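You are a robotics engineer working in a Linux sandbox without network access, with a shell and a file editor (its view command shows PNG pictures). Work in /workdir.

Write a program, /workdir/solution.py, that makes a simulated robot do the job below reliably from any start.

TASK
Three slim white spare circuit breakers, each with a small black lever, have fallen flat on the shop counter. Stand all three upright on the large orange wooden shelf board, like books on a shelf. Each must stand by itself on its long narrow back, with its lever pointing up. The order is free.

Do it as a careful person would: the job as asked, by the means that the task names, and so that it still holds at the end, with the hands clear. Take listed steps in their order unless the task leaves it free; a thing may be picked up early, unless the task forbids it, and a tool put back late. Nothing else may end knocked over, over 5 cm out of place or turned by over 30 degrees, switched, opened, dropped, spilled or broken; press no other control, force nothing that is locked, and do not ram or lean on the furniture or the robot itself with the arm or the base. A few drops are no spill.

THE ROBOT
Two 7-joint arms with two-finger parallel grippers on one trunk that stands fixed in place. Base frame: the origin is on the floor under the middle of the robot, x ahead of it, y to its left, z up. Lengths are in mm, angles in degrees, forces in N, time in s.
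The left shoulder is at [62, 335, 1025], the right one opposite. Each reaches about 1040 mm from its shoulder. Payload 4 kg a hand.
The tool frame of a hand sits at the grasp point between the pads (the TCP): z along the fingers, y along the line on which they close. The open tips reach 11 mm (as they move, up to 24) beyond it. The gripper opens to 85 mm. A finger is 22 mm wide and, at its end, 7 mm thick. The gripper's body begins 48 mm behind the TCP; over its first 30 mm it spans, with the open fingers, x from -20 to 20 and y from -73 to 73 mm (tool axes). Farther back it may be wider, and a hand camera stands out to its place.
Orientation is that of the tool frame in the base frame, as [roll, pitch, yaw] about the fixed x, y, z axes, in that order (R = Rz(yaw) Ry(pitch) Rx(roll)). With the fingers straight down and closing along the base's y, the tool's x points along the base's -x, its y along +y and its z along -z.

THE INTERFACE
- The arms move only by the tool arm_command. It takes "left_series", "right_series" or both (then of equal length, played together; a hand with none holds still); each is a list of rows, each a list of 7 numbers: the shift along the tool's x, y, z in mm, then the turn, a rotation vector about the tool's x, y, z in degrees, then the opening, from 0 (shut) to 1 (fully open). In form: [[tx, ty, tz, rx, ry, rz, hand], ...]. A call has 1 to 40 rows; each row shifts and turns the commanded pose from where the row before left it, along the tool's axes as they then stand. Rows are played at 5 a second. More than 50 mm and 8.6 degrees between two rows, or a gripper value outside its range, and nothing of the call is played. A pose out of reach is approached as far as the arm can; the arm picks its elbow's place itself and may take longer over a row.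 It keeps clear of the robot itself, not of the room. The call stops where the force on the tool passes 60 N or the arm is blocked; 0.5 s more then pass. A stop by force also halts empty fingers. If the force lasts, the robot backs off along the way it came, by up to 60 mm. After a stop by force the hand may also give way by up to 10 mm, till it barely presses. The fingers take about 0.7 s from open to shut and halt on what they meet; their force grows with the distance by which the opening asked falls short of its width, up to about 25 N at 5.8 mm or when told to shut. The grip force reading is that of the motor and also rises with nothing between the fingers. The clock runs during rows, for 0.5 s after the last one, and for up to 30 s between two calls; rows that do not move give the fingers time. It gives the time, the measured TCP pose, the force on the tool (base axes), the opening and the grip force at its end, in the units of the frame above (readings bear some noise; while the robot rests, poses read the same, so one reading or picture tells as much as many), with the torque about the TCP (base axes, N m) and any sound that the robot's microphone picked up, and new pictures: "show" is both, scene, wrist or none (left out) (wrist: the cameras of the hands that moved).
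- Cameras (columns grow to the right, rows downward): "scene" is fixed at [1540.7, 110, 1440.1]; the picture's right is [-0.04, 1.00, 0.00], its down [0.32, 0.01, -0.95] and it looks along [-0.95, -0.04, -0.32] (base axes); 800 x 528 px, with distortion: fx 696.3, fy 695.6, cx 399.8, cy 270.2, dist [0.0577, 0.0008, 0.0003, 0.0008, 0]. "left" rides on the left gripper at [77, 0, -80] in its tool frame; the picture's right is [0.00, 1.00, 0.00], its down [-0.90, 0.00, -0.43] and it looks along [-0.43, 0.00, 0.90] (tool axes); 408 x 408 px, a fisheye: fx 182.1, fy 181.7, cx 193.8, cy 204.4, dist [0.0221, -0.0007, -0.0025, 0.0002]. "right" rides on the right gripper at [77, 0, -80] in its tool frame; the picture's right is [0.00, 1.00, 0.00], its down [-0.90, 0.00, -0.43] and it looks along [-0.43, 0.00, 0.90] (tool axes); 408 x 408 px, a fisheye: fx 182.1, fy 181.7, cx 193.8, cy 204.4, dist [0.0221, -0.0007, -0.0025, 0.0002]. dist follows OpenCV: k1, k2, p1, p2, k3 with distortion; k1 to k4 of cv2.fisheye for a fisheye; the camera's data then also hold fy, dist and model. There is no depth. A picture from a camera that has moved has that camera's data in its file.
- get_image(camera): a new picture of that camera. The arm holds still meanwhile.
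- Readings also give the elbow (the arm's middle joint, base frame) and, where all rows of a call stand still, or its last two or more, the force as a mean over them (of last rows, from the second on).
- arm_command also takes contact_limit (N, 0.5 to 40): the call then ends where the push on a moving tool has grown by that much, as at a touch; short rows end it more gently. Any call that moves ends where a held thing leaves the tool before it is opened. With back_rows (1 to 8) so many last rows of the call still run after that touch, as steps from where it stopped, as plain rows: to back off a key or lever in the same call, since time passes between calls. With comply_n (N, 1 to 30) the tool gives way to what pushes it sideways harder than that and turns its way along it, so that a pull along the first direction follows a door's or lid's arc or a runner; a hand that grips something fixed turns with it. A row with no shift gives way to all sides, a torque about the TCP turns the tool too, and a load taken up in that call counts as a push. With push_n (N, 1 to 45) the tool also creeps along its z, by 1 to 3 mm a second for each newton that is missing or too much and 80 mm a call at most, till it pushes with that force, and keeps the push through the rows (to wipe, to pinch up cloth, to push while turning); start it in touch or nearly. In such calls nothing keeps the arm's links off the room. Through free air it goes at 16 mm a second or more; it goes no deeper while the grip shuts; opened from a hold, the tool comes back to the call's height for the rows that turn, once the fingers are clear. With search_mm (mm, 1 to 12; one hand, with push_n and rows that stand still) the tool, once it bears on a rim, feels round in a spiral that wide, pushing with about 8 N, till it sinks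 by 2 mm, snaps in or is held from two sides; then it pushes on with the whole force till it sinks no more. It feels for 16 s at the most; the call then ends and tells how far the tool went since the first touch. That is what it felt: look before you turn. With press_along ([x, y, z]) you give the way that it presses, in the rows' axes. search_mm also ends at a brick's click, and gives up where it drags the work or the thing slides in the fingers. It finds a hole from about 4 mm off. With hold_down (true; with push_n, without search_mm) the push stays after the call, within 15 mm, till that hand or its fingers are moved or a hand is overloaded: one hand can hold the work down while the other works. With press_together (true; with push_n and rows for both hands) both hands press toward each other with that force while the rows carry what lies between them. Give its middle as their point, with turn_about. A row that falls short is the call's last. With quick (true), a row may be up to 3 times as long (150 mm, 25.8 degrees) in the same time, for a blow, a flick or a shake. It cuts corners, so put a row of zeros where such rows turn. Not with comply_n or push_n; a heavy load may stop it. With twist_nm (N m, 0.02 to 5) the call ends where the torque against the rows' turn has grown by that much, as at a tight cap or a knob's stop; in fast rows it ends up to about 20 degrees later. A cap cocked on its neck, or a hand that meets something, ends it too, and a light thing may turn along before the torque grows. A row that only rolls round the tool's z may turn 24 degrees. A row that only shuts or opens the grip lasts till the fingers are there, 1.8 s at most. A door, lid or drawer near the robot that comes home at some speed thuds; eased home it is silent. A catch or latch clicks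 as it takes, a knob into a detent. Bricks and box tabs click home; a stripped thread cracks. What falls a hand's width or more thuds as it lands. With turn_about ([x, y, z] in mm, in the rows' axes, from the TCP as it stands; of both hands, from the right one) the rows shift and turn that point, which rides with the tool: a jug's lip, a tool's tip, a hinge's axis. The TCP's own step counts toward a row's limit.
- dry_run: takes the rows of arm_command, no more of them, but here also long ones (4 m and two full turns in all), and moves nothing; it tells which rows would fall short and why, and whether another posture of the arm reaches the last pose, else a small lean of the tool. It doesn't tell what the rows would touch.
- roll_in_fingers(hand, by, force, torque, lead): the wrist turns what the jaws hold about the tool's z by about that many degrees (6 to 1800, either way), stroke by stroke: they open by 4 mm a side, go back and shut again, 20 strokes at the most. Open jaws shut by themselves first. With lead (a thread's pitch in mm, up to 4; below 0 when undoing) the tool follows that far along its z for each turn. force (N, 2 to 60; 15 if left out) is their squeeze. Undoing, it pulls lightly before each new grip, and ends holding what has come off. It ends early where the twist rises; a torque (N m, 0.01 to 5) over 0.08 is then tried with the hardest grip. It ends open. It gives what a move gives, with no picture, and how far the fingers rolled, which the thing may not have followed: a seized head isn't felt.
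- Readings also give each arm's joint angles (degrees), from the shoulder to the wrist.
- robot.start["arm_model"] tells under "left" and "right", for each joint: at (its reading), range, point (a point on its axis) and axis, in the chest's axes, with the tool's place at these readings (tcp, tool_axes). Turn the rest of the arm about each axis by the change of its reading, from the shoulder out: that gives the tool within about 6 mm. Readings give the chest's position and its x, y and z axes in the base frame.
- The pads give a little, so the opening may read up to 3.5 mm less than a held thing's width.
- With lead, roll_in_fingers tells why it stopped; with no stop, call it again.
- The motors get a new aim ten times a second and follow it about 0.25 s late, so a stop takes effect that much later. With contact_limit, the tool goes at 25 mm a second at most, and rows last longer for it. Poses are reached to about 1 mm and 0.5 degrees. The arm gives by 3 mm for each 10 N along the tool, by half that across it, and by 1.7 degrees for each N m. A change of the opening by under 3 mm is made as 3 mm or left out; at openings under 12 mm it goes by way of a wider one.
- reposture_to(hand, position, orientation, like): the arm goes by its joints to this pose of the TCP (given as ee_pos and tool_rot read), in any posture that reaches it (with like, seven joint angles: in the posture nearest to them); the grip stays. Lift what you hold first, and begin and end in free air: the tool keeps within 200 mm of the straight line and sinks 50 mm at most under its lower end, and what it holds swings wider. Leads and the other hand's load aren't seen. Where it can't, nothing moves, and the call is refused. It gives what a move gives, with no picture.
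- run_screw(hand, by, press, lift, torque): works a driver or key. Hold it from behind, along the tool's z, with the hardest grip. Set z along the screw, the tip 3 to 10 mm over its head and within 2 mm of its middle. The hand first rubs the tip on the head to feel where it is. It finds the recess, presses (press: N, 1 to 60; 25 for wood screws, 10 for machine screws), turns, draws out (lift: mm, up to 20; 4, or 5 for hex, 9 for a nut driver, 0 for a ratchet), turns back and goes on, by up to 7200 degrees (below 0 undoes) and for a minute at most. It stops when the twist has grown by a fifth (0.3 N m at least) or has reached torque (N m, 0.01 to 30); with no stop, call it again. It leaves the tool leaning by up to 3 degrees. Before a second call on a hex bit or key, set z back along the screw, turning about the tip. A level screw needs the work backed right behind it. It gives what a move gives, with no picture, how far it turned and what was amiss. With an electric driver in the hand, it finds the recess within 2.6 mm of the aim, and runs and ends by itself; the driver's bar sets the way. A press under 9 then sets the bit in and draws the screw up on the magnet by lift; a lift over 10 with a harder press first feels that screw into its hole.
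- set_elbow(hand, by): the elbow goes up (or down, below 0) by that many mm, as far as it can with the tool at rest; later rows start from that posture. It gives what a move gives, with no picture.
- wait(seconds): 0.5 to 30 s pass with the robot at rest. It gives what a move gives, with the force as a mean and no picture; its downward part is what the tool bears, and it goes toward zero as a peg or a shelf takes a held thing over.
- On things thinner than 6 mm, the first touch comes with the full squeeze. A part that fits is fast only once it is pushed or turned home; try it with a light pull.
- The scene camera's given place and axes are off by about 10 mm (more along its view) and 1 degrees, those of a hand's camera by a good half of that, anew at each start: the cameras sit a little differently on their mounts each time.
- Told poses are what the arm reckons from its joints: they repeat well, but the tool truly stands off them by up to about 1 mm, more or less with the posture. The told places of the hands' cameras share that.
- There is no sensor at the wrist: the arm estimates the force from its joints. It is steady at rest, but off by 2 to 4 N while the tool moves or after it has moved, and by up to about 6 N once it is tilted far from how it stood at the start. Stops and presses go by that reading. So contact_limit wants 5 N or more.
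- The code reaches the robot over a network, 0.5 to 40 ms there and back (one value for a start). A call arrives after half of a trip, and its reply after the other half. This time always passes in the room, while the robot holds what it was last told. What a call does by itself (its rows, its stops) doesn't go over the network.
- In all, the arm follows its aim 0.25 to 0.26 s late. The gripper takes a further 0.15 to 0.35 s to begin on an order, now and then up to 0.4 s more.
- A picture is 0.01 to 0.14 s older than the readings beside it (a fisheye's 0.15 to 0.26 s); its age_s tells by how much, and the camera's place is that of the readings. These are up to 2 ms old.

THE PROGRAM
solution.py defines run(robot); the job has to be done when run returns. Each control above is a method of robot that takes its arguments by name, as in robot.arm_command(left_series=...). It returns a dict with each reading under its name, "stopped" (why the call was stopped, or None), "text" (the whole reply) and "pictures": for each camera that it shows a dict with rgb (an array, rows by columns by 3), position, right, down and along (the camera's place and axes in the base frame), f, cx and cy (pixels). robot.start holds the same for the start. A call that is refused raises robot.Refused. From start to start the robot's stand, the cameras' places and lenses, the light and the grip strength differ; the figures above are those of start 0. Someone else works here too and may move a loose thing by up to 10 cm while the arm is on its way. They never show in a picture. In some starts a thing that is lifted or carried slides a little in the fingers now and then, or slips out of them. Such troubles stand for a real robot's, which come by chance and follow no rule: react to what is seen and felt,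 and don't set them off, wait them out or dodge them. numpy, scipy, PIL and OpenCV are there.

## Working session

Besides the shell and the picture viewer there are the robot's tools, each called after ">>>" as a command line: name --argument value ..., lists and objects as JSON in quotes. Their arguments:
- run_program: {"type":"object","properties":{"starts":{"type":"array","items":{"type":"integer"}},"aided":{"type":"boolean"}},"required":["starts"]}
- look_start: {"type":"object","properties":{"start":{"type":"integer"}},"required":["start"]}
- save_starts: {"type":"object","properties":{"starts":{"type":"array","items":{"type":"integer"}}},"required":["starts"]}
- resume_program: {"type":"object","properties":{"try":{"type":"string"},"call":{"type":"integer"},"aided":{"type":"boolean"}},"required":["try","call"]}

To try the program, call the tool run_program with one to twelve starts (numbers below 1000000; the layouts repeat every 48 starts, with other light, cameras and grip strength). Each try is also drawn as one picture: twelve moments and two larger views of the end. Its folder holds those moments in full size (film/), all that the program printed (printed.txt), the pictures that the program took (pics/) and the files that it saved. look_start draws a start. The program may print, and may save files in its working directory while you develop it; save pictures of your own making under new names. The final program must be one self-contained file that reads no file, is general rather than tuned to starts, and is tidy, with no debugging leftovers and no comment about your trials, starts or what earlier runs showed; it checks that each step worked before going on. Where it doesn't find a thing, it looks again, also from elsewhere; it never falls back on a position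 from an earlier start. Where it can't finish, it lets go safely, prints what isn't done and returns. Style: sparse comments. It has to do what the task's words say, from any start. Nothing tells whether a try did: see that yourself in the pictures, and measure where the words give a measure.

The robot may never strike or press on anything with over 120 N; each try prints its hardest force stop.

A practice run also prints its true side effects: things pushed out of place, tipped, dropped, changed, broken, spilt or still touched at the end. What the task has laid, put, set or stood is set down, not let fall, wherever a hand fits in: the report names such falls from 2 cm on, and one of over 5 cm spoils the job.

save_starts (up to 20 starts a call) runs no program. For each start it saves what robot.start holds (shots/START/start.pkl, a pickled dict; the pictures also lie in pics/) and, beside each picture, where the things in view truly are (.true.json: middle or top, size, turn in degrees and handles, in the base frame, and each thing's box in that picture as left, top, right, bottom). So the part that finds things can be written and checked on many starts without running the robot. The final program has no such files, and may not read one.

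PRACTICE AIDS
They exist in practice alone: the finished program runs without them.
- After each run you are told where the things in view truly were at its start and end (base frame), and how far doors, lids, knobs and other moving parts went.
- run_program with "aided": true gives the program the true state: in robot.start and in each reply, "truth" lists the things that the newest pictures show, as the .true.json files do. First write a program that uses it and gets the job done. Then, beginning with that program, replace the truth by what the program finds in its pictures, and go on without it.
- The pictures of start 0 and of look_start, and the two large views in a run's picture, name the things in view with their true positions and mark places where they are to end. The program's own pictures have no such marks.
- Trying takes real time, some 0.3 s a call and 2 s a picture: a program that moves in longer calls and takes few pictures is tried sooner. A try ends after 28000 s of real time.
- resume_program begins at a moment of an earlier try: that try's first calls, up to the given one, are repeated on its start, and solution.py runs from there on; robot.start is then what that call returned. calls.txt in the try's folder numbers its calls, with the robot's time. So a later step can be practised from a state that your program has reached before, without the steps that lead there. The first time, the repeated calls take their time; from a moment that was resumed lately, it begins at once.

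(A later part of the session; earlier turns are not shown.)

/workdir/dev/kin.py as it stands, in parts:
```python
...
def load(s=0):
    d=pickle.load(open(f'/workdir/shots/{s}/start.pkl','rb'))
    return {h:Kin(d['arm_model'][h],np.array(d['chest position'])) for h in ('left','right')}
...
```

View /workdir/view/a.png

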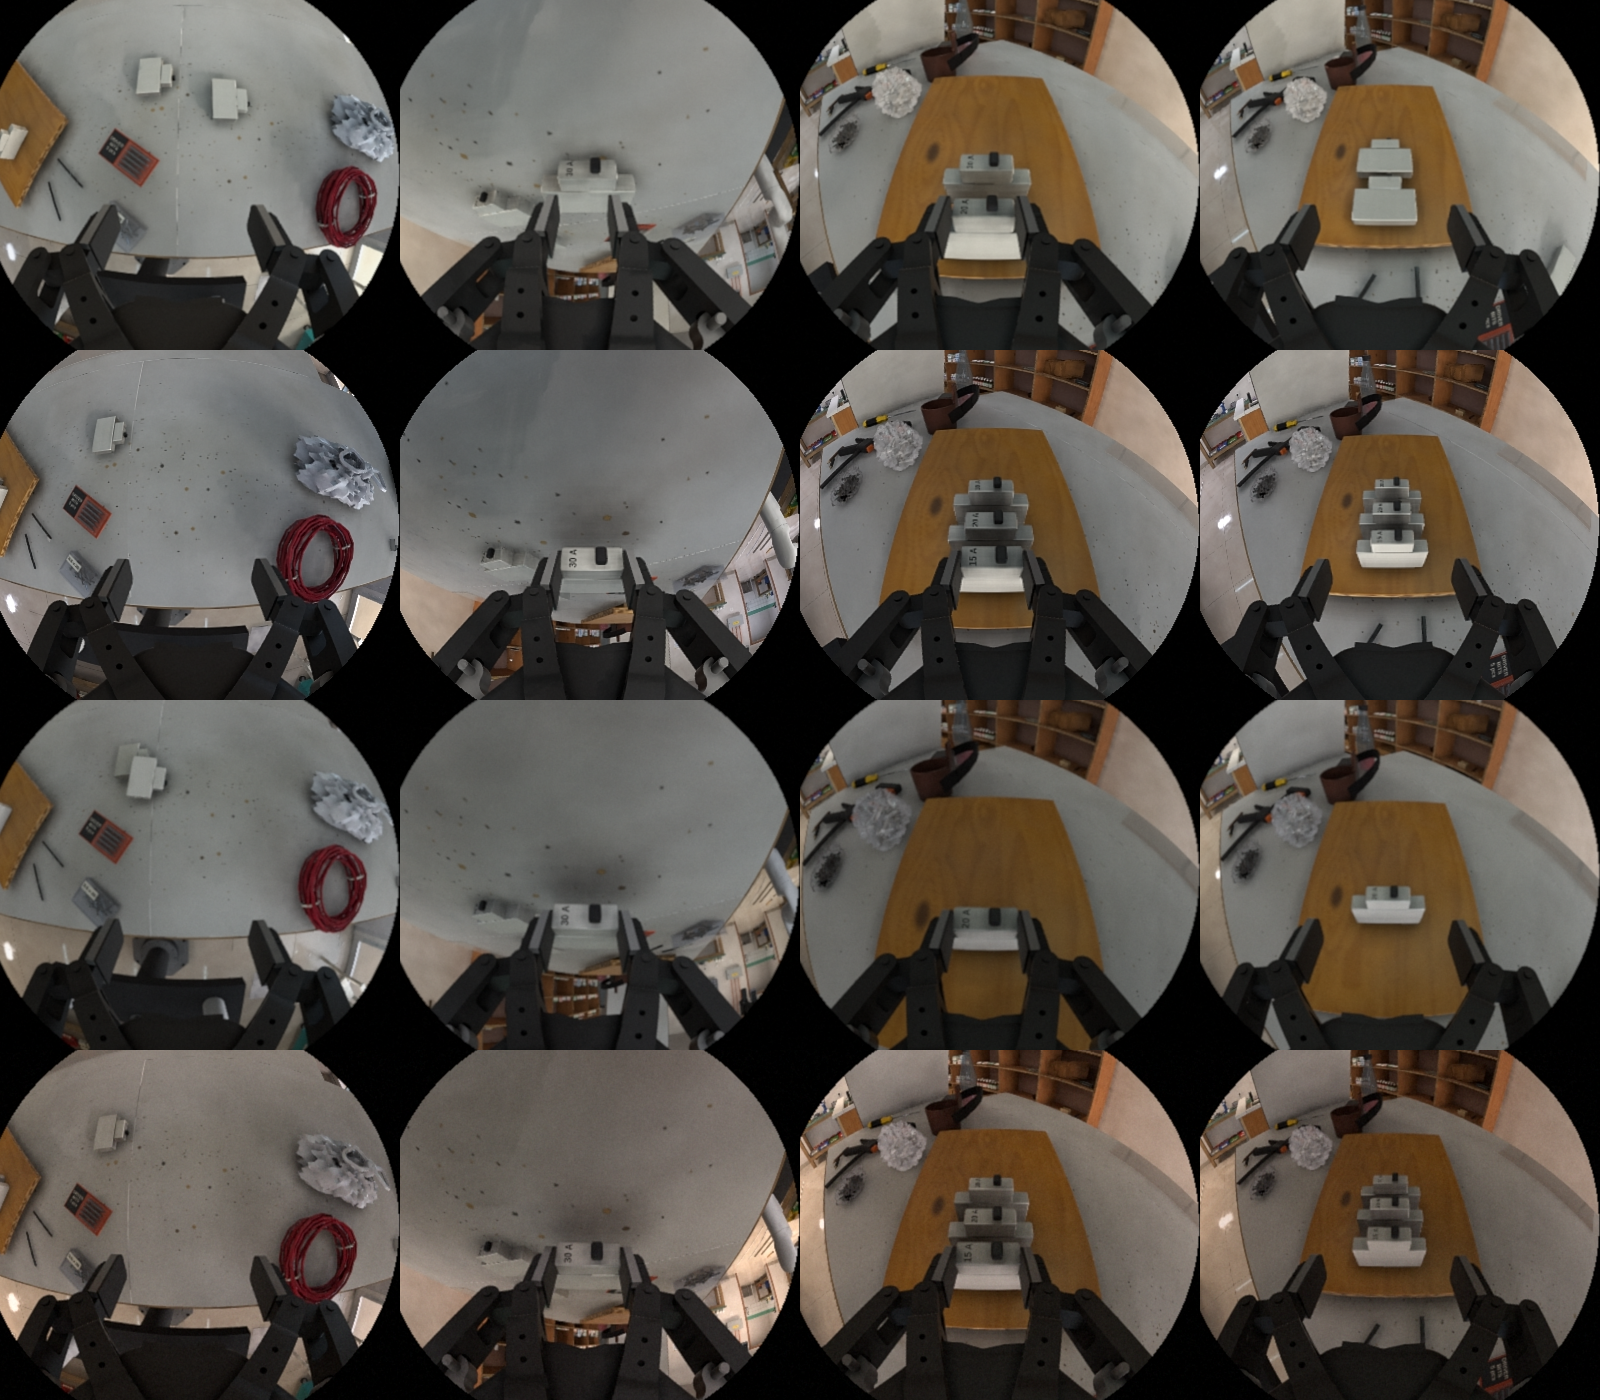

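```bash
cd /workdir; cat > dev/mounts.py <<'EOF'
import numpy as np, pickle, cv2, sys, glob
from scipy.spatial.transform import Rotation as Rot
from scipy.optimize import least_squares
from scipy.ndimage import map_coordinates, gaussian_filter
R0=np.c_[[0,1,0],[-.9025,0,-.4305],[-.4305,0,.9025]]; R0=Rot.from_matrix(R0).as_matrix()
def projT(p,X,m):
    Y=((X-[77,0,-80]-m[:3])@R0)@Rot.from_rotvec(np.radians(m[3:6])).as_matrix()
    r=np.hypot(Y[:,0],Y[:,1]); t=np.arctan2(r,Y[:,2]); k=p['dist']
    td=t*(1+k[0]*t**2+k[1]*t**4+k[2]*t**6+k[3]*t**8)
    return np.c_[p['f']*td*Y[:,0]/r+p['cx'],p['fy']*td*Y[:,1]/r+p['cy']]
def proj(e,X,m): return projT(e['pic'],(X-e['tool'][:3,3])@e['tool'][:3,:3],m)
def segs():
    Lb,Hb,Ln,Hn,Tn,H0=39.7,45.3,21.8,65.5,17.9,.6
    S=[((-Lb,H0,18),(Lb,H0,18)),((Lb,H0,18),(Lb,Hb,18)),((-Lb,Hb,18),(-Lb,H0,18)),((Lb,Hb,18),(Ln+1,Hb,18)),((-Ln-1,Hb,18),(-Lb,Hb,18)),
       ((Ln,Hb+2,Tn),(Ln,Hn,Tn)),((Ln,Hn,Tn),(0,Hn,Tn)),((-14,Hn,Tn),(-Ln,Hn,Tn)),((-Ln,Hn,Tn),(-Ln,Hb+2,Tn))]
    P=[];T=[]
    for a,b,n in zip(*zip(*S),[16,8,8,3,3,4,4,2,4]):
        a=np.array(a,float);b=np.array(b,float)
        for u in np.linspace(.12,.88,n): P.append(a+(b-a)*u);T.append((b-a)/np.linalg.norm(b-a))
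    f=lambda A:np.array(A)*[1,-1,1]
    return f(P)+[0,36,-9],f(T)
if __name__=='__main__':
  out={}
  for f in sorted(glob.glob('runs/00[67]*/log.pkl')):
    L=pickle.load(open(f,'rb')); items=[]; P0,T0=segs(); told=[]
    for e in L[1:]:
        if e['pic']['model']!='fisheye': continue
        told.append((e['pic']['position']-e['tool'][:3,3])@e['tool'][:3,:3])
        if e['name'] not in('survey1','survey2','hoverH','hoverN','afterH'): continue
        for t in e['truth']:
            if 'breaker' in t['name'] and t['foot_top_z']==[1060,1078]:
                R=Rot.from_euler('z',t['yaw']+90,degrees=True).as_matrix(); P=P0@R.T+t['centre']; u=proj(e,P,np.zeros(6))
                if u[:,1].max()<(300 if np.abs(u[:,0]-194).max()<55 else 235) and np.linalg.norm(u-200,axis=1).max()<170:
                    items.append((e,P,T0@R.T,gaussian_filter(e['pic']['rgb'].astype(float).mean(2),0.7)))
    x=np.zeros(6)
    for rng in (9,6,4,3,2,2):
        obs=[]
        for e,P,T,G in items:
            u=proj(e,P,x);t=proj(e,P+T*.5,x)-u;t/=np.linalg.norm(t,axis=1)[:,None]
            n=np.c_[-t[:,1],t[:,0]]; inner=proj(e,P+np.cross(T,[0,0,1]),x)-u; n*=np.sign((inner*n).sum(1))[:,None]
            s=np.arange(-rng,rng+.01,.125);q=u[:,None]+s[None,:,None]*n[:,None]
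            g=np.gradient(map_coordinates(G,[q[...,1],q[...,0]],order=1),axis=1)
            obs.append((u+s[g.argmax(1)][:,None]*n,n))
        o=least_squares(lambda x:np.concatenate([((proj(e,P,x)-o)*n).sum(1) for (e,P,_,_),(o,n) in zip(items,obs)]),x,loss='cauchy',f_scale=rng/5);x=o.x
    print(f[5:-8],len(items),np.round(x,2),'res %.2f'%np.median(np.abs(o.fun)),'told',np.round(np.mean(told,0)-[77,0,-80],1),np.round(np.std(told,0),1))
    out[f]=x
  pickle.dump(out,open('dev/mounts.pkl','wb'))
EOF
python3 dev/mounts.py
```

```text
006_start1 13 [ 3.58  2.19 -0.76 -0.82 -0.03  0.33] res 0.50 told [ 0.8 -1.  -0.7] [0.2 0.2 0.1]
007_start0 16 [ 0.88 -0.11  5.13  0.48  0.97  0.17] res 0.49 told [ 0.8 -1.  -0.8] [0.1 0.2 0.2]
007_start2 33 [-6.96  3.56  0.05  0.53  0.35 -0.17] res 0.68 told [ 0.9 -1.  -0.7] [0.2 0.1 0.2]
007_start21 13 [-7.45  4.05 -0.51  1.13 -1.54 -0.88] res 0.72 told [ 0.9 -0.9 -0.8] [0.2 0.1 0.2]
007_start3 18 [-1.12 -2.27 -6.25  0.21  0.42  0.97] res 0.49 told [ 0.8 -1.1 -0.8] [0.2 0.2 0.2]
007_start4 16 [-2.57  4.27  3.31 -0.17  0.13 -0.13] res 0.37 told [ 0.9 -1.  -0.8] [0.2 0.1 0.2]
007_start5 15 [ 2.66 -1.75 -6.2   0.15  0.28  0.13] res 0.40 told [ 0.8 -0.9 -0.8] [0.2 0.2 0.1]
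007_start6 24 [  3.39  -1.5  -16.3   -0.26   0.33   0.15] res 0.39 told [ 0.5 -0.9 -0. ] [0.2 0.2 0.2]
007_start8 20 [ 2.17  4.03  4.19  0.43 -0.31 -0.51] res 0.63 told [ 0.8 -1.1 -0.8] [0.2 0.2 0.2]
```

```bash
cd /workdir; cat > dev/fing0.py <<'EOF'
import sys; sys.path.insert(0,'dev')
from mounts import *
M=pickle.load(open('dev/mounts.pkl','rb'))
W=[]
for f in ('runs/007_start4/log.pkl','runs/007_start6/log.pkl'):
    L=pickle.load(open(f,'rb')); m=M[f]
    E=[e for e in L if e['width']>84 and e['pic']['model']=='fisheye']
    g=np.mean([e['pic']['rgb'] for e in E],0)
    im=cv2.resize((255*(g[225:385,34:354]/255.)**.7).astype('u1'),None,fx=4,fy=4,interpolation=cv2.INTER_CUBIC)
    def dots(P,c):
        for a in projT(E[0]['pic'],np.array(P,float),m): cv2.circle(im,tuple(((a-[34,225]+.5)*4).astype(int)),2,c,-1)
    for s in (-1,1):
        dots([[-11,s*42.6,z] for z in np.arange(9,-28,-4)]+[[x,s*42.6,9] for x in np.arange(-11,12,4.4)]+[[11,s*y,9] for y in (45,47,49)],(255,0,0))
        dots([[-17,s*(8+25*t),-70+36*t] for t in np.linspace(0,1,9)],(0,255,0))
        dots([[20,s*y,-50] for y in range(0,25,4)],(0,255,255))
    W.append(im)
cv2.imwrite('view/a.png',np.vstack(W)[...,::-1])
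EOF
python3 dev/fing0.py
```

```text
(no output)
```

View /workdir/view/a.png

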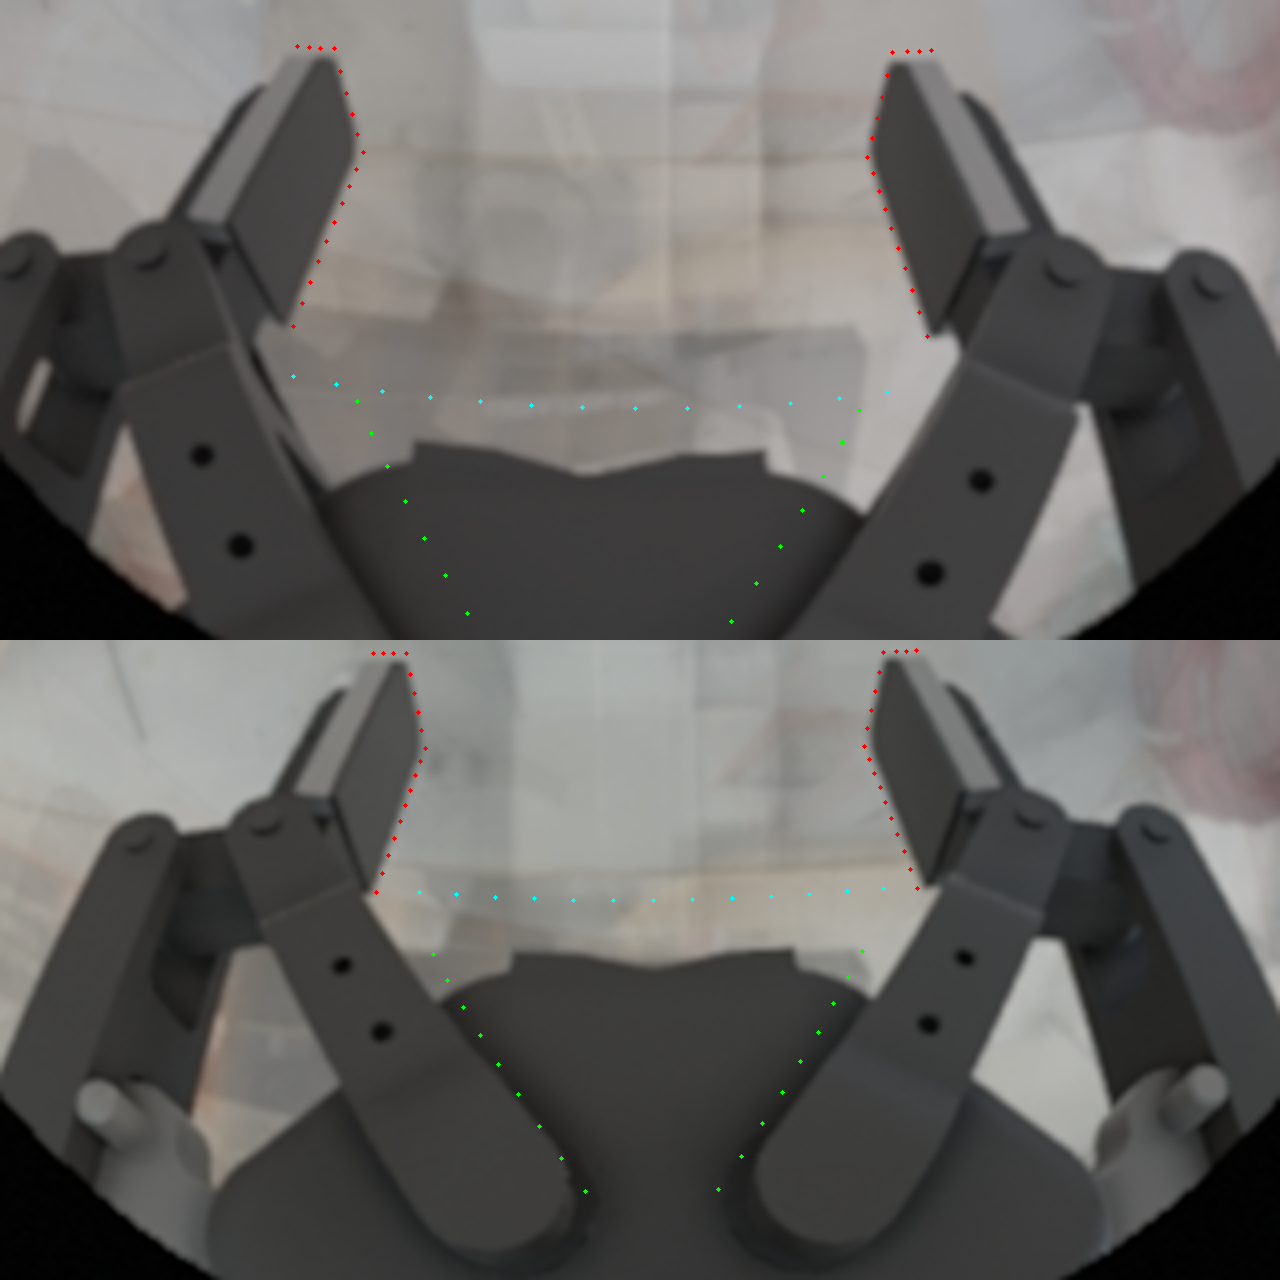

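```bash
cd /workdir; cat > dev/fing1.py <<'EOF'
import sys; sys.path.insert(0,'dev')
from mounts import *
M=pickle.load(open('dev/mounts.pkl','rb'))
runs=[]
for f,m in M.items():
    L=pickle.load(open(f,'rb'))
    E=[e for e in L if e['width']>84 and e['pic']['model']=='fisheye']
    runs.append((f,m,E[0]['pic'],gaussian_filter(np.mean([e['pic']['rgb'][...,1:].mean(2) for e in E],0),.7)))
# dots: initial triangulation from two hand-read runs
obs={'runs/007_start4/log.pkl':[(202,455),(240,546),(981,481),(930,573)],'runs/007_start6/log.pkl':[(342,325),(381,391),(964,318),(929,384)]}
pic=runs[0][2]
def dots(d): return np.array([[d[0],-d[1],d[2]],[d[3],-d[4],d[5]],[d[0],d[1],d[2]],[d[3],d[4],d[5]]])
o=least_squares(lambda d:np.concatenate([(projT(pic,dots(d),M[f])-(np.array(u)/4-.5+[34,225])).ravel() for f,u in obs.items()]),[19,40,-45,19,33,-52]); print(np.round(o.x,1),np.round(o.fun,1))
def model(g):
    x1,y1,zt,z3=g[6:10]; P=[];D=[]
    for s in (-1,1):
        for z in np.linspace(-22,4,8): P.append([x1,s*y1,z]);D.append([0,0,1])
        for x in np.linspace(-8,7,5): P.append([x,s*y1,zt]);D.append([1,0,0])
        for y in (43.5,45,46.5): P.append([11,s*y,z3]);D.append([0,1,0])
    return np.array(P)+[0,g[10],0],np.array(D,float)
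g=np.r_[o.x,-11,42.6,8,7,0]; ms=np.array([r[1] for r in runs]); ms0=ms.copy()
for it in range(4):
    O=[]
    for (f,_,pic,G),m in zip(runs,ms):
        P,D=model(g);u=projT(pic,P,m);t=projT(pic,P+D*.3,m)-u;t/=np.linalg.norm(t,axis=1)[:,None];n=np.c_[-t[:,1],t[:,0]]
        s=np.arange(-3.5,3.51,.1);q=u[:,None]+s[None,:,None]*n[:,None]
        gr=np.abs(np.gradient(map_coordinates(G,[q[...,1],q[...,0]],order=3),axis=1)); e=u+s[gr.argmax(1)][:,None]*n
        dd=[]
        for a in projT(pic,dots(g)+[0,g[10],0],m):
            yy,xx=np.mgrid[-5:5.01:.1,-5:5.01:.1]; B=gaussian_filter(G,1.5)-gaussian_filter(G,3)
            v=map_coordinates(B,[yy+a[1],xx+a[0]],order=3);k=v.argmin();dd.append(a+[xx.ravel()[k],yy.ravel()[k]])
        O.append((e,n,np.array(dd)))
    def res(x):
        g=x[:11];ms=x[11:].reshape(-1,6);P,D=model(g);r=[]
        for (f,_,pic,G),m,m0,(e,n,dd) in zip(runs,ms,ms0,O):
            r+=[((projT(pic,P,m)-e)*n).sum(1)/.3,(projT(pic,dots(g)+[0,g[10],0],m)-dd).ravel()/.15,(m-m0)/[.7,.7,.7,.15,.15,.15]]
        return np.concatenate(r)
    o=least_squares(res,np.r_[g,ms.ravel()],loss='soft_l1');g=o.x[:11];ms=o.x[11:].reshape(-1,6)
    print(np.round(g,2),np.median(np.abs(o.fun)))
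print(np.round(ms-ms0,2))
EOF
python3 dev/fing1.py
```

```text
[ 17.   31.2 -58.2  16.8  25.4 -65.1] [ 0.1  0.3  0.2  0.1  0.7 -0.2  0.8 -0.   0.  -0.1  0.  -0.1 -0.6  0.1
 -0.7  0. ]
[ 17.76  30.54 -58.73  17.53  24.86 -65.47 -12.1   43.43  10.68   6.12
   0.11] 0.5341175792857277
[ 16.71  31.19 -57.97  16.58  25.34 -64.88 -12.28  43.66  11.41   6.71
   0.17] 0.4447099164133467
[ 16.7   31.22 -57.86  16.67  25.34 -64.81 -11.92  43.53  11.24   6.9
   0.16] 0.4268658772636778
[ 17.18  31.   -58.02  17.1   25.17 -64.91 -11.16  43.19  10.53   6.95
   0.18] 0.4180417347054389
[[ 0.38  0.16 -0.75 -0.02  0.23 -0.2 ]
 [-0.68 -0.32  0.63  0.    0.1  -0.13]
 [ 3.15  0.32 -0.25 -0.63  0.11  0.13]
 [-3.26 -1.57 -1.09  2.5   0.08  0.64]
 [-0.25  2.57  2.02  0.   -0.19 -0.27]
 [ 0.08 -0.04  0.3  -0.06  0.18 -0.18]
 [ 0.06  0.58  0.05  0.11 -0.23 -0.05]
 [-0.52  0.03  0.65  0.04  0.01  0.07]
 [ 2.44 -1.51 -1.25 -0.24  0.54  0.02]]
```

```bash
cd /workdir; sed -i "s/    x=np.zeros(6)$/    x=pickle.load(open('dev\/mounts2.pkl','rb'))[f]/; s/for rng in (9,6,4,3,2,2):/for rng in (5,4,3,2,2):/; s/,'told',np.round(np.mean(told,0)-\[77,0,-80\],1),np.round(np.std(told,0),1))/)/" dev/mounts.py
sed -i "s/x1,y1,zt,z3=g\[6:10\];/x1,y1,zt,z3=g[6:10]; y1=42.6;/; s/^g=np.r_\[o.x,-11,42.6,8,7,0\]/g=np.r_[17.1,31,-58,17.1,25.2,-64.9,-10,42.6,9,7,0]/; s/    print(np.round(g,2),np.median(np.abs(o.fun)))/    it==3 and print(np.round(g,2),np.median(np.abs(o.fun)))/" dev/fing1.py
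echo "pickle.dump({r[0]:m for r,m in zip(runs,ms)},open('dev/mounts2.pkl','wb'))" >> dev/fing1.py
python3 dev/fing1.py >/dev/null; python3 dev/mounts.py >/dev/null;  python3 dev/fing1.py >/dev/null; python3 dev/mounts.py;  python3 dev/fing1.py | tail -10
```

```text
006_start1 13 [ 3.57  2.17 -0.75 -0.82 -0.03  0.34] res 0.50
007_start0 16 [ 0.89 -0.07  5.13  0.48  0.96  0.17] res 0.49
007_start2 33 [-6.94  3.58  0.04  0.53  0.34 -0.17] res 0.70
007_start21 13 [-5.91  4.41 -0.59  0.87 -1.61 -0.86] res 0.73
007_start3 18 [-0.58  0.53 -6.32  0.06 -0.01  0.83] res 0.52
007_start4 16 [-2.56  4.28  3.31 -0.18  0.13 -0.13] res 0.37
007_start5 15 [ 2.7  -1.74 -6.22  0.14  0.28  0.14] res 0.40
007_start6 24 [  3.38  -1.48 -16.29  -0.26   0.33   0.16] res 0.39
007_start8 20 [ 2.19  4.04  4.18  0.43 -0.32 -0.51] res 0.63
  2.900000e-01] 0.3431840039273927
[[ 0.2   0.34 -0.69  0.01  0.2  -0.2 ]
 [-0.9  -0.28  0.72  0.04  0.12 -0.14]
 [ 2.85  0.5  -0.26 -0.5   0.06  0.15]
 [ 3.7  -1.11 -2.73 -0.58  0.79  0.4 ]
 [-1.01 -0.02  2.11  0.21  0.2  -0.09]
 [-0.19  0.16  0.36  0.02  0.13 -0.14]
 [-0.23  0.69  0.07  0.2  -0.23 -0.05]
 [-0.81  0.12  0.59  0.13  0.03  0.07]
 [ 2.21 -1.32 -1.13 -0.21  0.49  0.03]]
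```

```bash
cd /workdir; python3 - <<'EOF'
import pickle,numpy as np
print({(d['f'],d['fy'],d['cx'],d['cy'],tuple(d['dist']),d['rgb'].shape) for s in range(48) for h in('left','right') for d in [pickle.load(open(f'shots/{s}/start.pkl','rb'))['pictures'][h]]}.__len__())
EOF
cat > dev/ov.py <<'EOF'
import sys; sys.path.insert(0,'dev')
from mounts import *
M=pickle.load(open('dev/mounts2.pkl','rb')); P0,T0=segs(); rows=[]
for f in ('runs/007_start21/log.pkl','runs/007_start2/log.pkl'):
    L=pickle.load(open(f,'rb')); W=[]
    for n in ('survey1','hoverH','afterH','hoverN'):
        e=[e for e in L if e['name']==n][0]; t=min([t for t in e['truth'] if 'breaker' in t['name']],key=lambda t:t['centre'][0])
        R=Rot.from_euler('z',t['yaw']+90,degrees=True).as_matrix(); u=proj(e,P0@R.T+t['centre'],M[f]); c=u.mean(0).astype(int)-55
        im=cv2.resize(e['pic']['rgb'][c[1]:c[1]+110,c[0]:c[0]+110],(385,385),interpolation=cv2.INTER_CUBIC); im=cv2.convertScaleAbs(im,alpha=1.6,beta=-40)
        for a in u: cv2.circle(im,tuple(((a-c+.5)*3.5).astype(int)),1,(255,0,0),-1)
        W.append(im)
    rows.append(np.hstack(W))
cv2.imwrite('view/a.png',np.vstack(rows)[...,::-1])
EOF
python3 dev/ov.py
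```

```text
1
```

View /workdir/view/a.png

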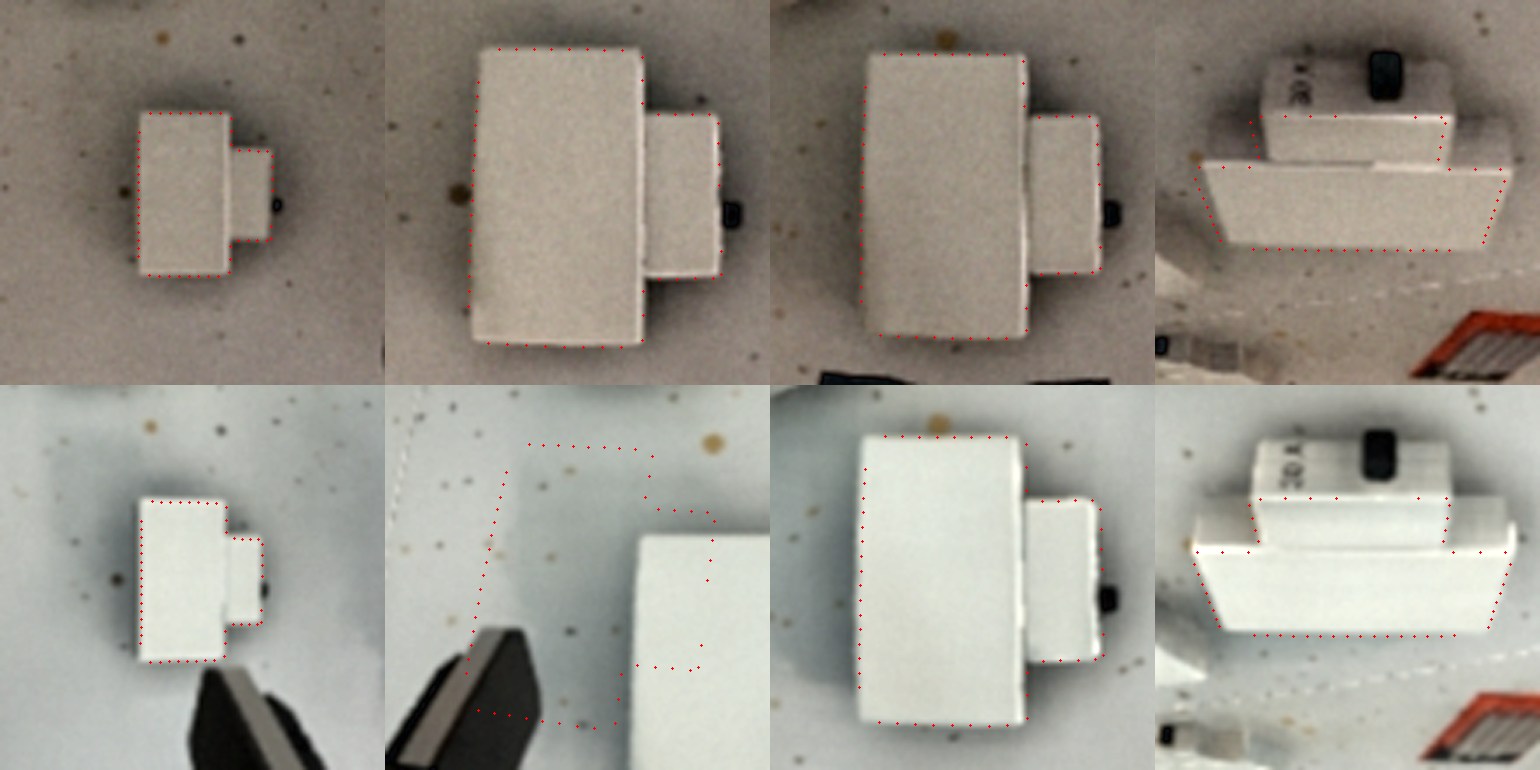

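```bash
cd /workdir; python3 dev/fing1.py | head -3; cat > dev/p1_geometry.py <<'EOF'
"""Stand three circuit breakers upright, side by side, on the shelf board.

Lengths are in mm, angles in degrees, poses are 4x4 matrices in the base frame.
"""
import itertools

import cv2
import numpy as np
from scipy import ndimage
from scipy.spatial.transform import Rotation

UP = np.array([0.0, 0.0, 1.0])
COUNT = 3

# Breaker frame: origin in the middle of its back, x along it, y across it, z towards the lever.
BREAKER = np.array([[[-40, -9, 0], [40, 9, 45]],
                    [[-22, -9, 45], [22, 9, 65]],
                    [[-9.5, -5.5, 65], [-2.5, 5.5, 71]]], float)
MIDDLE = np.array([0.0, 0.0, 30.0])

OPEN = 85.0
CAMERA_IN_TOOL = ([[0, -0.9025, -0.4305], [1, 0, 0], [0, -0.4305, 0.9025]], [77, 0, -80])


def frame(rotation=np.eye(3), origin=(0, 0, 0)):
    pose = np.eye(4)
    pose[:3, :3], pose[:3, 3] = rotation, origin
    return pose


def turn(axis, degrees):
    return Rotation.from_euler(axis, degrees, degrees=True).as_matrix()


def shifted(pose, by):
    return frame(pose[:3, :3], pose[:3, 3] + by)


def apply(pose, points):
    return points @ pose[:3, :3].T + pose[:3, 3]


def nudge(vector):
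    return frame(Rotation.from_rotvec(vector[3:], degrees=True).as_matrix(), vector[:3])


def unit(vectors):
    return vectors / (np.linalg.norm(vectors, axis=-1, keepdims=True) + 1e-12)


def angle(a, b):
    return np.degrees(np.arccos(np.clip(unit(a) @ unit(b), -1, 1)))


def middle(pose):
    return apply(pose, MIDDLE)


def corners(boxes):
    return np.array([corner for box in boxes for corner in itertools.product(*np.transpose(box))])


def surface(boxes, step):
    """Points all over the faces of the boxes."""
    points = []
    for low, high in boxes:
        ticks = [np.linspace(a, b, int(np.ceil((b - a) / step)) + 1) for a, b in zip(low, high)]
        grid = np.stack(np.meshgrid(*ticks), -1).reshape(-1, 3)
        points.append(grid[((grid == low) | (grid == high)).any(1)])
    return np.vstack(points)


def inside(points, boxes, margin=0.0):
    points = points[..., None, :]
    return ((points > boxes[:, 0] - margin) & (points < boxes[:, 1] + margin)).all(-1).any(-1)


def hidden(eye, points, boxes):
    """Which points have one of the boxes between them and the eye."""
    ray = (points - eye)[..., None, :]
    ray = np.where(np.abs(ray) < 1e-9, 1e-9, ray)
    a, b = (boxes[:, 0] - eye[..., None, :]) / ray, (boxes[:, 1] - eye[..., None, :]) / ray
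    enter, leave = np.minimum(a, b).max(-1), np.maximum(a, b).min(-1)
    return ((enter < leave) & (enter < 0.995) & (leave > 0)).any(-1)


CORNERS = corners(BREAKER)


def resting(rotation, at, level):
    """The breaker's pose with its middle over `at` and its lowest corner on `level`."""
    origin = np.r_[at[:2], 0] - rotation @ MIDDLE
    origin[2] = level - (CORNERS @ rotation[2]).min()
    return frame(rotation, origin)


def finger_tip(opening):
    """How far the finger tips reach beyond the TCP; the fingers swing on links."""
    return 11 + 0.95 * (np.sqrt(57.2 ** 2 - (opening / 2 - 4.9) ** 2) - 43.1)


def finger_boxes(opening):
    half, tip = opening / 2, finger_tip(opening)
    one = np.array([[[-11, half, tip - 38], [11, half + 7, tip]],
                    [[-9, half + 7, tip - 40], [9, half + 14, tip - 6]],
                    [[-20, half, tip - 56], [20, half + 31, tip - 37]],
                    [[-20, half / 2 + 3, -85], [20, half + 31, tip - 56]]])
    other = one.copy()
    other[:, :, 1] = -one[:, ::-1, 1]
    return np.vstack([one, other, [[[-20, -30, -85], [20, 30, -50]]]])


def hand_points(opening):
    wrist = [[[-46, -34, -260], [46, 34, -82]], [[-34, -46, -260], [34, 46, -82]]]
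    cameras = [[[45, -16, -112], [93, 16, -72]], [[35, -45, -152], [90, 45, -125]]]
    return np.vstack([surface(finger_boxes(opening), 11), surface(np.array(wrist + cameras, float), 24)])


EOF
cat > dev/p2_vision.py <<'EOF'
def breaker_edges():
    """Samples on the breaker's edges: point, the normals of both faces there, and whether it is white."""
    samples = []
    for part, (low, high) in enumerate(BREAKER):
        for axis in range(3):
            i, j = [k for k in range(3) if k != axis]
            count = max(2, int((high[axis] - low[axis]) / 4.4))
            for si, sj, t in itertools.product((-1, 1), (-1, 1), (np.arange(count) + 0.5) / count):
                a, b = si * np.eye(3)[i], sj * np.eye(3)[j]
                point = (low + high) / 2 + (a + b) * ((high - low) / 2 - 0.2)
                point[axis] = low[axis] + t * (high[axis] - low[axis])
                if not inside(point, np.delete(BREAKER, part, 0), 0.5):
                    samples.append((point, a, b, part < 2))
    return [np.array(column) for column in zip(*samples)]


def finger_edges():
    """Samples on the open fingers: point, edge direction and the way to the brighter side."""
    x, y, z = np.eye(3)
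    samples = []
    for side in (-1, 1):
        samples += [([-10.2, 42.6 * side, t], z, -x) for t in np.linspace(-22, 4, 8)]
        samples += [([t, 42.6 * side, 9.3], x, z) for t in np.linspace(-8, 7, 5)]
        samples += [([11, t * side, 7.1], y, z) for t in (43.5, 45, 46.5)]
        for hole, t in itertools.product(([17.1, 31.0, -58.0], [17.1, 25.2, -64.9]), np.arange(6) * np.pi / 3):
            out = y * np.cos(t) + z * np.sin(t)
            samples.append((np.multiply(hole, [1, side, 1]) + 0.95 * out, np.cross(x, out), out))
    return [np.array(column, float) for column in zip(*samples)]


EDGE_POINTS, EDGE_A, EDGE_B, EDGE_WHITE = breaker_edges()
FACE_POINTS = surface(BREAKER[:1] + [[5, -0.1, 5], [-5, 0.1, -5]], 9)
FACE_POINTS = FACE_POINTS[np.abs(FACE_POINTS[:, 1]) > 9]


def lookup(image, pixels):
    pixels = np.asarray(pixels, np.float32)
    maps = pixels.reshape(-1, pixels.shape[-2], 2)
    return cv2.remap(image, maps, None, cv2.INTER_LINEAR).reshape(pixels.shape[:-1] + image.shape[2:])


class View:
    """One picture of a hand's fisheye camera."""

    def __init__(self, picture, tool, mount, opening):
        self.picture, self.tool, self.fingers = picture, tool, finger_boxes(opening)
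        self.camera = tool @ mount
        self.eye = self.camera[:3, 3]
        self.rgb = picture["rgb"].astype(np.float32)
        # Without red, white stands out against the orange board as well.
        grey = cv2.GaussianBlur(self.rgb[..., 1:].mean(2), (0, 0), 0.8)
        self.grey = grey / np.percentile(grey[60:260, 60:340], 75)
        self.slope = np.dstack(np.gradient(self.grey)[::-1]) / 0.012
        self.direction = self.slope / (np.linalg.norm(self.slope, axis=2, keepdims=True) + 1)

    def project(self, points):
        local = (points - self.eye) @ self.camera[:3, :3]
        radius = np.hypot(local[..., 0], local[..., 1]) + 1e-9
        theta = np.arctan2(radius, local[..., 2])
        k, p = self.picture["dist"], self.picture
        bent = theta * np.polyval([*k[::-1], 1], np.minimum(theta, 1.4) ** 2)
        return local[..., :2] * (bent / radius)[..., None] * [p["f"], p["fy"]] + [p["cx"], p["cy"]]

    def sees(self, points, others=()):
        pixels = self.project(points)
        seen = np.linalg.norm(pixels - [self.picture["cx"], self.picture["cy"]], axis=-1) < 1.06 * self.picture["f"]
        for pose, boxes in [(self.tool, self.fingers)] + [(pose, BREAKER) for pose in others]:
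            back = np.linalg.inv(pose)
            seen &= ~hidden(apply(back, self.eye), apply(back, points), boxes)
        return seen

    def normals(self, points, along, brighter):
        """Pixels of edge samples, the picture's normals there towards the brighter side, and pixels per mm."""
        pixels = self.project(points)
        tangent = (self.project(points + 0.1 * along) - pixels) * 10
        normal = unit(tangent[..., ::-1] * [-1, 1])
        side = ((self.project(points + 0.1 * brighter) - pixels) * normal).sum(-1, keepdims=True)
        return pixels, normal * np.where(side < 0, -1, 1), np.linalg.norm(tangent, axis=-1)

    def outlines(self, poses, others=()):
        """For each pose of a breaker: edge points, pixels, normals, weights (0 if unseen), outline or crease."""
        rotations, origins = poses[:, :3, :3], poses[:, None, :3, 3]
        eye = (self.eye - origins) @ rotations
        sight = unit(eye - EDGE_POINTS)
        see_a, see_b = (sight * EDGE_A).sum(-1) > 0.1, (sight * EDGE_B).sum(-1) > 0.1
        inward = np.where(see_a[..., None], -EDGE_B, -EDGE_A) * np.where(EDGE_WHITE, 1, -1)[:, None]
        to_world = rotations.transpose(0, 2, 1)
        points = EDGE_POINTS @ to_world + origins
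        seen = (see_a | see_b) & ~hidden(eye, EDGE_POINTS, BREAKER + [[0.6], [-0.6]]) & self.sees(points, others)
        pixels, normal, scale = self.normals(points, np.cross(EDGE_A, EDGE_B) @ to_world, inward @ to_world)
        outline = see_a != see_b
        weight = seen * scale * np.where(outline, 1.0, 0.6 * EDGE_WHITE)
        return points, pixels, normal, weight, outline

    def agreement(self, poses, others=()):
        """How well the picture's edges bear out each pose, from 0 to 1."""
        _, pixels, normal, weight, outline = self.outlines(poses, others)
        best = np.zeros(weight.shape)
        for step in (-0.7, 0, 0.7):
            along = (lookup(self.direction, pixels + step * normal) * normal).sum(-1)
            best = np.maximum(best, np.maximum(along, -along * np.where(outline, 0.5, 1)))
        return (best * weight).sum(1) / (weight.sum(1) + 1e-6)

    def fit(self, edges, pose, axes, sigma, spans):
        """Moves a model onto the picture's edges; sigma tells how freely it shifts along and turns about the axes."""
        change, back, sigma = np.zeros(6), np.linalg.inv(axes), np.maximum(sigma, 1e-4)
        for span in spans:
            moved = axes @ nudge(change) @ back
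            points, pixels, normal, weight, outline = edges(moved @ pose)
            if len(points) < 8:
                break
            steps = np.arange(-span, span + 0.01, 0.2)
            slope = (lookup(self.slope, pixels[:, None] + steps[:, None] * normal[:, None]) * normal[:, None]).sum(-1)
            slope = np.maximum(slope, -slope * np.where(outline, 0.3, 1)[:, None])
            peak = np.zeros(slope.shape, bool)
            peak[:, 1:-1] = (slope[:, 1:-1] >= slope[:, :-2]) & (slope[:, 1:-1] >= slope[:, 2:])
            strength = peak * slope / (slope + 2)
            pick = (strength * np.exp(-0.5 * (steps / span) ** 2)).argmax(1)
            miss, trust = steps[pick], strength[np.arange(len(pick)), pick] * weight / weight.mean()
            still = apply(back @ np.linalg.inv(moved), points)
            jacobian = np.stack([((self.project(apply(axes @ nudge(change + 0.05 * e), still)) - pixels)
                                  * normal).sum(1) / 0.05 for e in np.eye(6)], 1)
            step = np.zeros(6)
            for _ in range(5):
                w = trust / (1 + ((miss - jacobian @ step) / (0.2 + 0.2 * span)) ** 2) / 0.5 ** 2
                step = np.linalg.solve(jacobian.T @ (w[:, None] * jacobian) + np.diag(sigma ** -2.0),
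                                       jacobian.T @ (w * miss) - change / sigma ** 2)
            change += step
        return axes @ nudge(change) @ back @ pose

    def fit_breaker(self, pose, sigma, others=(), spans=(4, 3, 2, 1.5), axes=None):
        def edges(at):
            columns = [column[0] for column in self.outlines(at[None], others)]
            return [column[columns[3] > 0] for column in columns]

        return self.fit(edges, pose, frame(origin=middle(pose)) if axes is None else axes, sigma, spans)


def calibrate(pictures):
    """The camera's true pose in the tool frame, from the open fingers in its own pictures."""
    told = frame(Rotation.from_matrix(CAMERA_IN_TOOL[0]).as_matrix(), CAMERA_IN_TOOL[1])
    view = View(dict(pictures[0], rgb=np.mean([p["rgb"] for p in pictures], 0)), np.eye(4), told, OPEN)
    points, along, brighter = finger_edges()

    def edges(at):
        moved = apply(at, points)
        return (moved, *view.normals(moved, along, brighter)[:2], np.ones(len(points)), np.ones(len(points), bool))

    def agreement(shifts):
        pixels, normal, _ = view.normals(points + shifts[:, None], along, brighter)
        return (lookup(view.direction, pixels) * normal).sum(-1).mean(-1)

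    shifts = np.array(list(itertools.product(np.arange(-21, 21.1, 1.4), repeat=3)))
    best = shifts[np.argsort(-agreement(shifts))[:8]]
    fits = [view.fit(edges, frame(origin=shift), told, [8, 8, 8, 0.8, 0.8, 0.8], (3, 3, 2, 2, 1.5, 1)) for shift in best]
    scores = [(lookup(view.direction, e[1]) * e[2]).sum(-1).mean() for e in map(edges, fits)]
    return np.linalg.inv(fits[np.argmax(scores)]) @ told, max(scores)


EOF
cat > dev/lib.py <<'EOF'
import pickle,glob,sys,time
exec(open('/workdir/dev/p1_geometry.py').read()); exec(open('/workdir/dev/p2_vision.py').read())
np.set_printoptions(precision=2,suppress=True,linewidth=170)
TOLD=frame(Rotation.from_matrix(CAMERA_IN_TOOL[0]).as_matrix(),CAMERA_IN_TOOL[1])
def mvec(m): return np.r_[m[:3,3]-TOLD[:3,3],Rotation.from_matrix(TOLD[:3,:3].T@m[:3,:3]).as_rotvec(degrees=True)]
def truepose(t):
    if t['tilt']>88 and t['tilt']<92 and t['foot_top_z'][0] in (1060,1092):
        H=turn('z',t['yaw'])[:,0]; return frame(np.c_[np.cross(UP,H),UP,H],np.array(t['centre'])-36*H)
    if t['tilt']<2:
        T=-turn('z',t['yaw'])[:,0]; return frame(np.c_[np.cross(T,UP),T,UP],np.array(t['centre'])-36*UP)
def draw(view,poses,centre=None,half=55,size=385,others=()):
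    c=(view.project(middle(poses[0])) if centre is None else np.array(centre)).astype(int)-half; k=size/2/half
    im=cv2.warpAffine(view.picture['rgb'].astype('u1'),np.array([[k,0,(.5-c[0])*k-.5],[0,k,(.5-c[1])*k-.5]]),(size,size),flags=cv2.INTER_CUBIC)
    im=cv2.convertScaleAbs(im,alpha=1.3,beta=-10)
    for p,col in zip(poses,[(255,0,0),(0,255,0),(0,80,255),(255,255,0),(255,0,255)]*4):
        _,u,n,w,o=view.outlines(p[None],others)
        for a in u[0][w[0]>0]: cv2.circle(im,tuple(((a-c+.5)*k).astype(int)),1,col,-1)
    return im
def sheet(ims,n=4,name='a'):
    ims=list(ims)+[ims[0]*0]*(-len(ims)%n)
    cv2.imwrite(f'/workdir/view/{name}.png',np.vstack([np.hstack(ims[i:i+n]) for i in range(0,len(ims),n)])[...,::-1])
EOF
cat > dev/t_cal.py <<'EOF'
exec(open('dev/lib.py').read())
M=pickle.load(open('dev/mounts2.pkl','rb')); out={}
for f in M:
    L=pickle.load(open(f,'rb')); t0=time.time()
    m,s=calibrate([e['pic'] for e in L[:3]]); out[f]=m
    m1,s1=calibrate([L[2]['pic']])
    errs={}
    for e in L[1:]:
        if e['name'] in('survey1','hoverH','afterH','hoverN'):
            B=[t for t in e['truth'] if 'breaker' in t['name'] and truepose(t) is not None]
            if not B: continue
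            t=min(B,key=lambda t:np.linalg.norm(t['centre']-e['tool'][:3,3])); P=truepose(t)
            v=View(e['pic'],e['tool'],m,e['width']); Q=v.fit_breaker(P,[10,10,10,0,0,10]); errs.setdefault(e['name'],[]).append(np.r_[middle(Q)-middle(P),v.agreement(Q[None])])
    print(f[9:-8],mvec(m)-M[f],'%.2f'%s,'single %.1f %.2f'%(np.abs(mvec(m1)-mvec(m))[:3].max(),s1),'%.1fs'%(time.time()-t0))
    print('      ',*[f'{k} {np.round(np.median(v,0),1)}' for k,v in errs.items()])
pickle.dump(out,open('dev/mounts3.pkl','wb'))
EOF
python3 dev/t_cal.py
```

```text
[ 17.   31.2 -58.2  16.8  25.4 -65.1] [ 0.1  0.2  0.1  0.1  0.6 -0.2  0.7 -0.  -0.  -0.1  0.  -0.1 -0.7  0.1
 -0.8  0. ]
[ 1.665000e+01  3.116000e+01 -5.780000e+01  1.658000e+01  2.529000e+01
start1 [ 0.05 -0.41 -0.41  0.22  0.06 -0.06] 0.90 single 0.1 0.89 1.4s
       survey1 [-0.3 -1.9 -1.   0.8] hoverH [-0.3 -0.9  1.2  0.9] afterH [-0.2 -0.4  2.4  0.9] hoverN [-0.8  0.4  0.5  0.7]
start0 [ 0.21 -0.32 -0.06 -0.09 -0.01 -0.03] 0.86 single 0.0 0.85 1.2s
       survey1 [ 0.2 -0.  -3.2  0.8] hoverH [-0.7  0.3  1.9  0.9] afterH [-0.4 -0.3  0.3  0.9] hoverN [ 0.   1.6 -0.   0.8]
start2 [ 0.13 -0.42  0.07 -0.18  0.09  0.03] 0.87 single 0.1 0.87 1.4s
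       survey1 [-1.4 -2.1  3.4  0.9] hoverH [-0.  -1.1  0.4  0.9] afterH [ 0.  -1.1  1.1  0.9] hoverN [ 0.1  0.3 -0.6  0.8]
start21 [ 0.29 -0.26  0.01 -0.13  0.    0.07] 0.89 single 0.0 0.89 1.1s
       survey1 [-0.5 -4.2  1.6  0.8] hoverH [ 0.3 -0.7  0.5  0.9] afterH [-0.5 -0.5  2.   0.9] hoverN [-0.8  1.  -1.3  0.7]
start3 [ 0.38 -0.63 -0.   -0.14  0.08 -0.19] 0.89 single 0.3 0.88 1.3s
       survey1 [ 0.7 -0.3 -4.1  0.8] hoverH [-0.4 -3.   0.5  0.9] afterH [-1.1 -2.2 -0.   0.9] hoverN [-0.2 -0.9  0.1  0.8]
start4 [ 0.   -0.51 -0.1   0.01  0.08 -0.13] 0.87 single 0.0 0.84 1.1s
       survey1 [-0.5  0.5  0.5  0.7] hoverH [-0.8  0.   0.7  0.9] afterH [-0.1 -0.8  1.3  0.9] hoverN [-0.3 -0.8 -0.   0.7]
start5 [ 0.28 -0.39  0.08 -0.19 -0.01 -0.09] 0.90 single 0.0 0.90 1.1s
       survey1 [-0.2  0.7 -2.4  0.9] hoverH [-0.6  0.1  0.7  0.9] afterH [-0.8  0.4  2.5  0.9] hoverN [ 0.6  1.2 -0.3  0.8]
start6 [ 0.01 -0.04 -0.1   0.1  -0.12  0.06] 0.87 single 0.1 0.85 1.3s
       survey1 [ 0.6 -0.7  0.   0.8] hoverH [ 0.5 -0.8  0.8  0.9] afterH [ 0.5 -0.3  1.8  0.9] hoverN [-0.   0.5 -0.9  0.7]
start8 [ 0.22 -0.29  0.04 -0.11  0.05  0.06] 0.87 single 0.1 0.84 1.3s
       survey1 [-0.1 -1.6  0.5  0.4] hoverH [-0.6 -0.5 -1.2  0.3] afterH [-0.7 -1.1  1.2  0.9] hoverN [ 0.2 -1.1 -0.2  0.8]
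```

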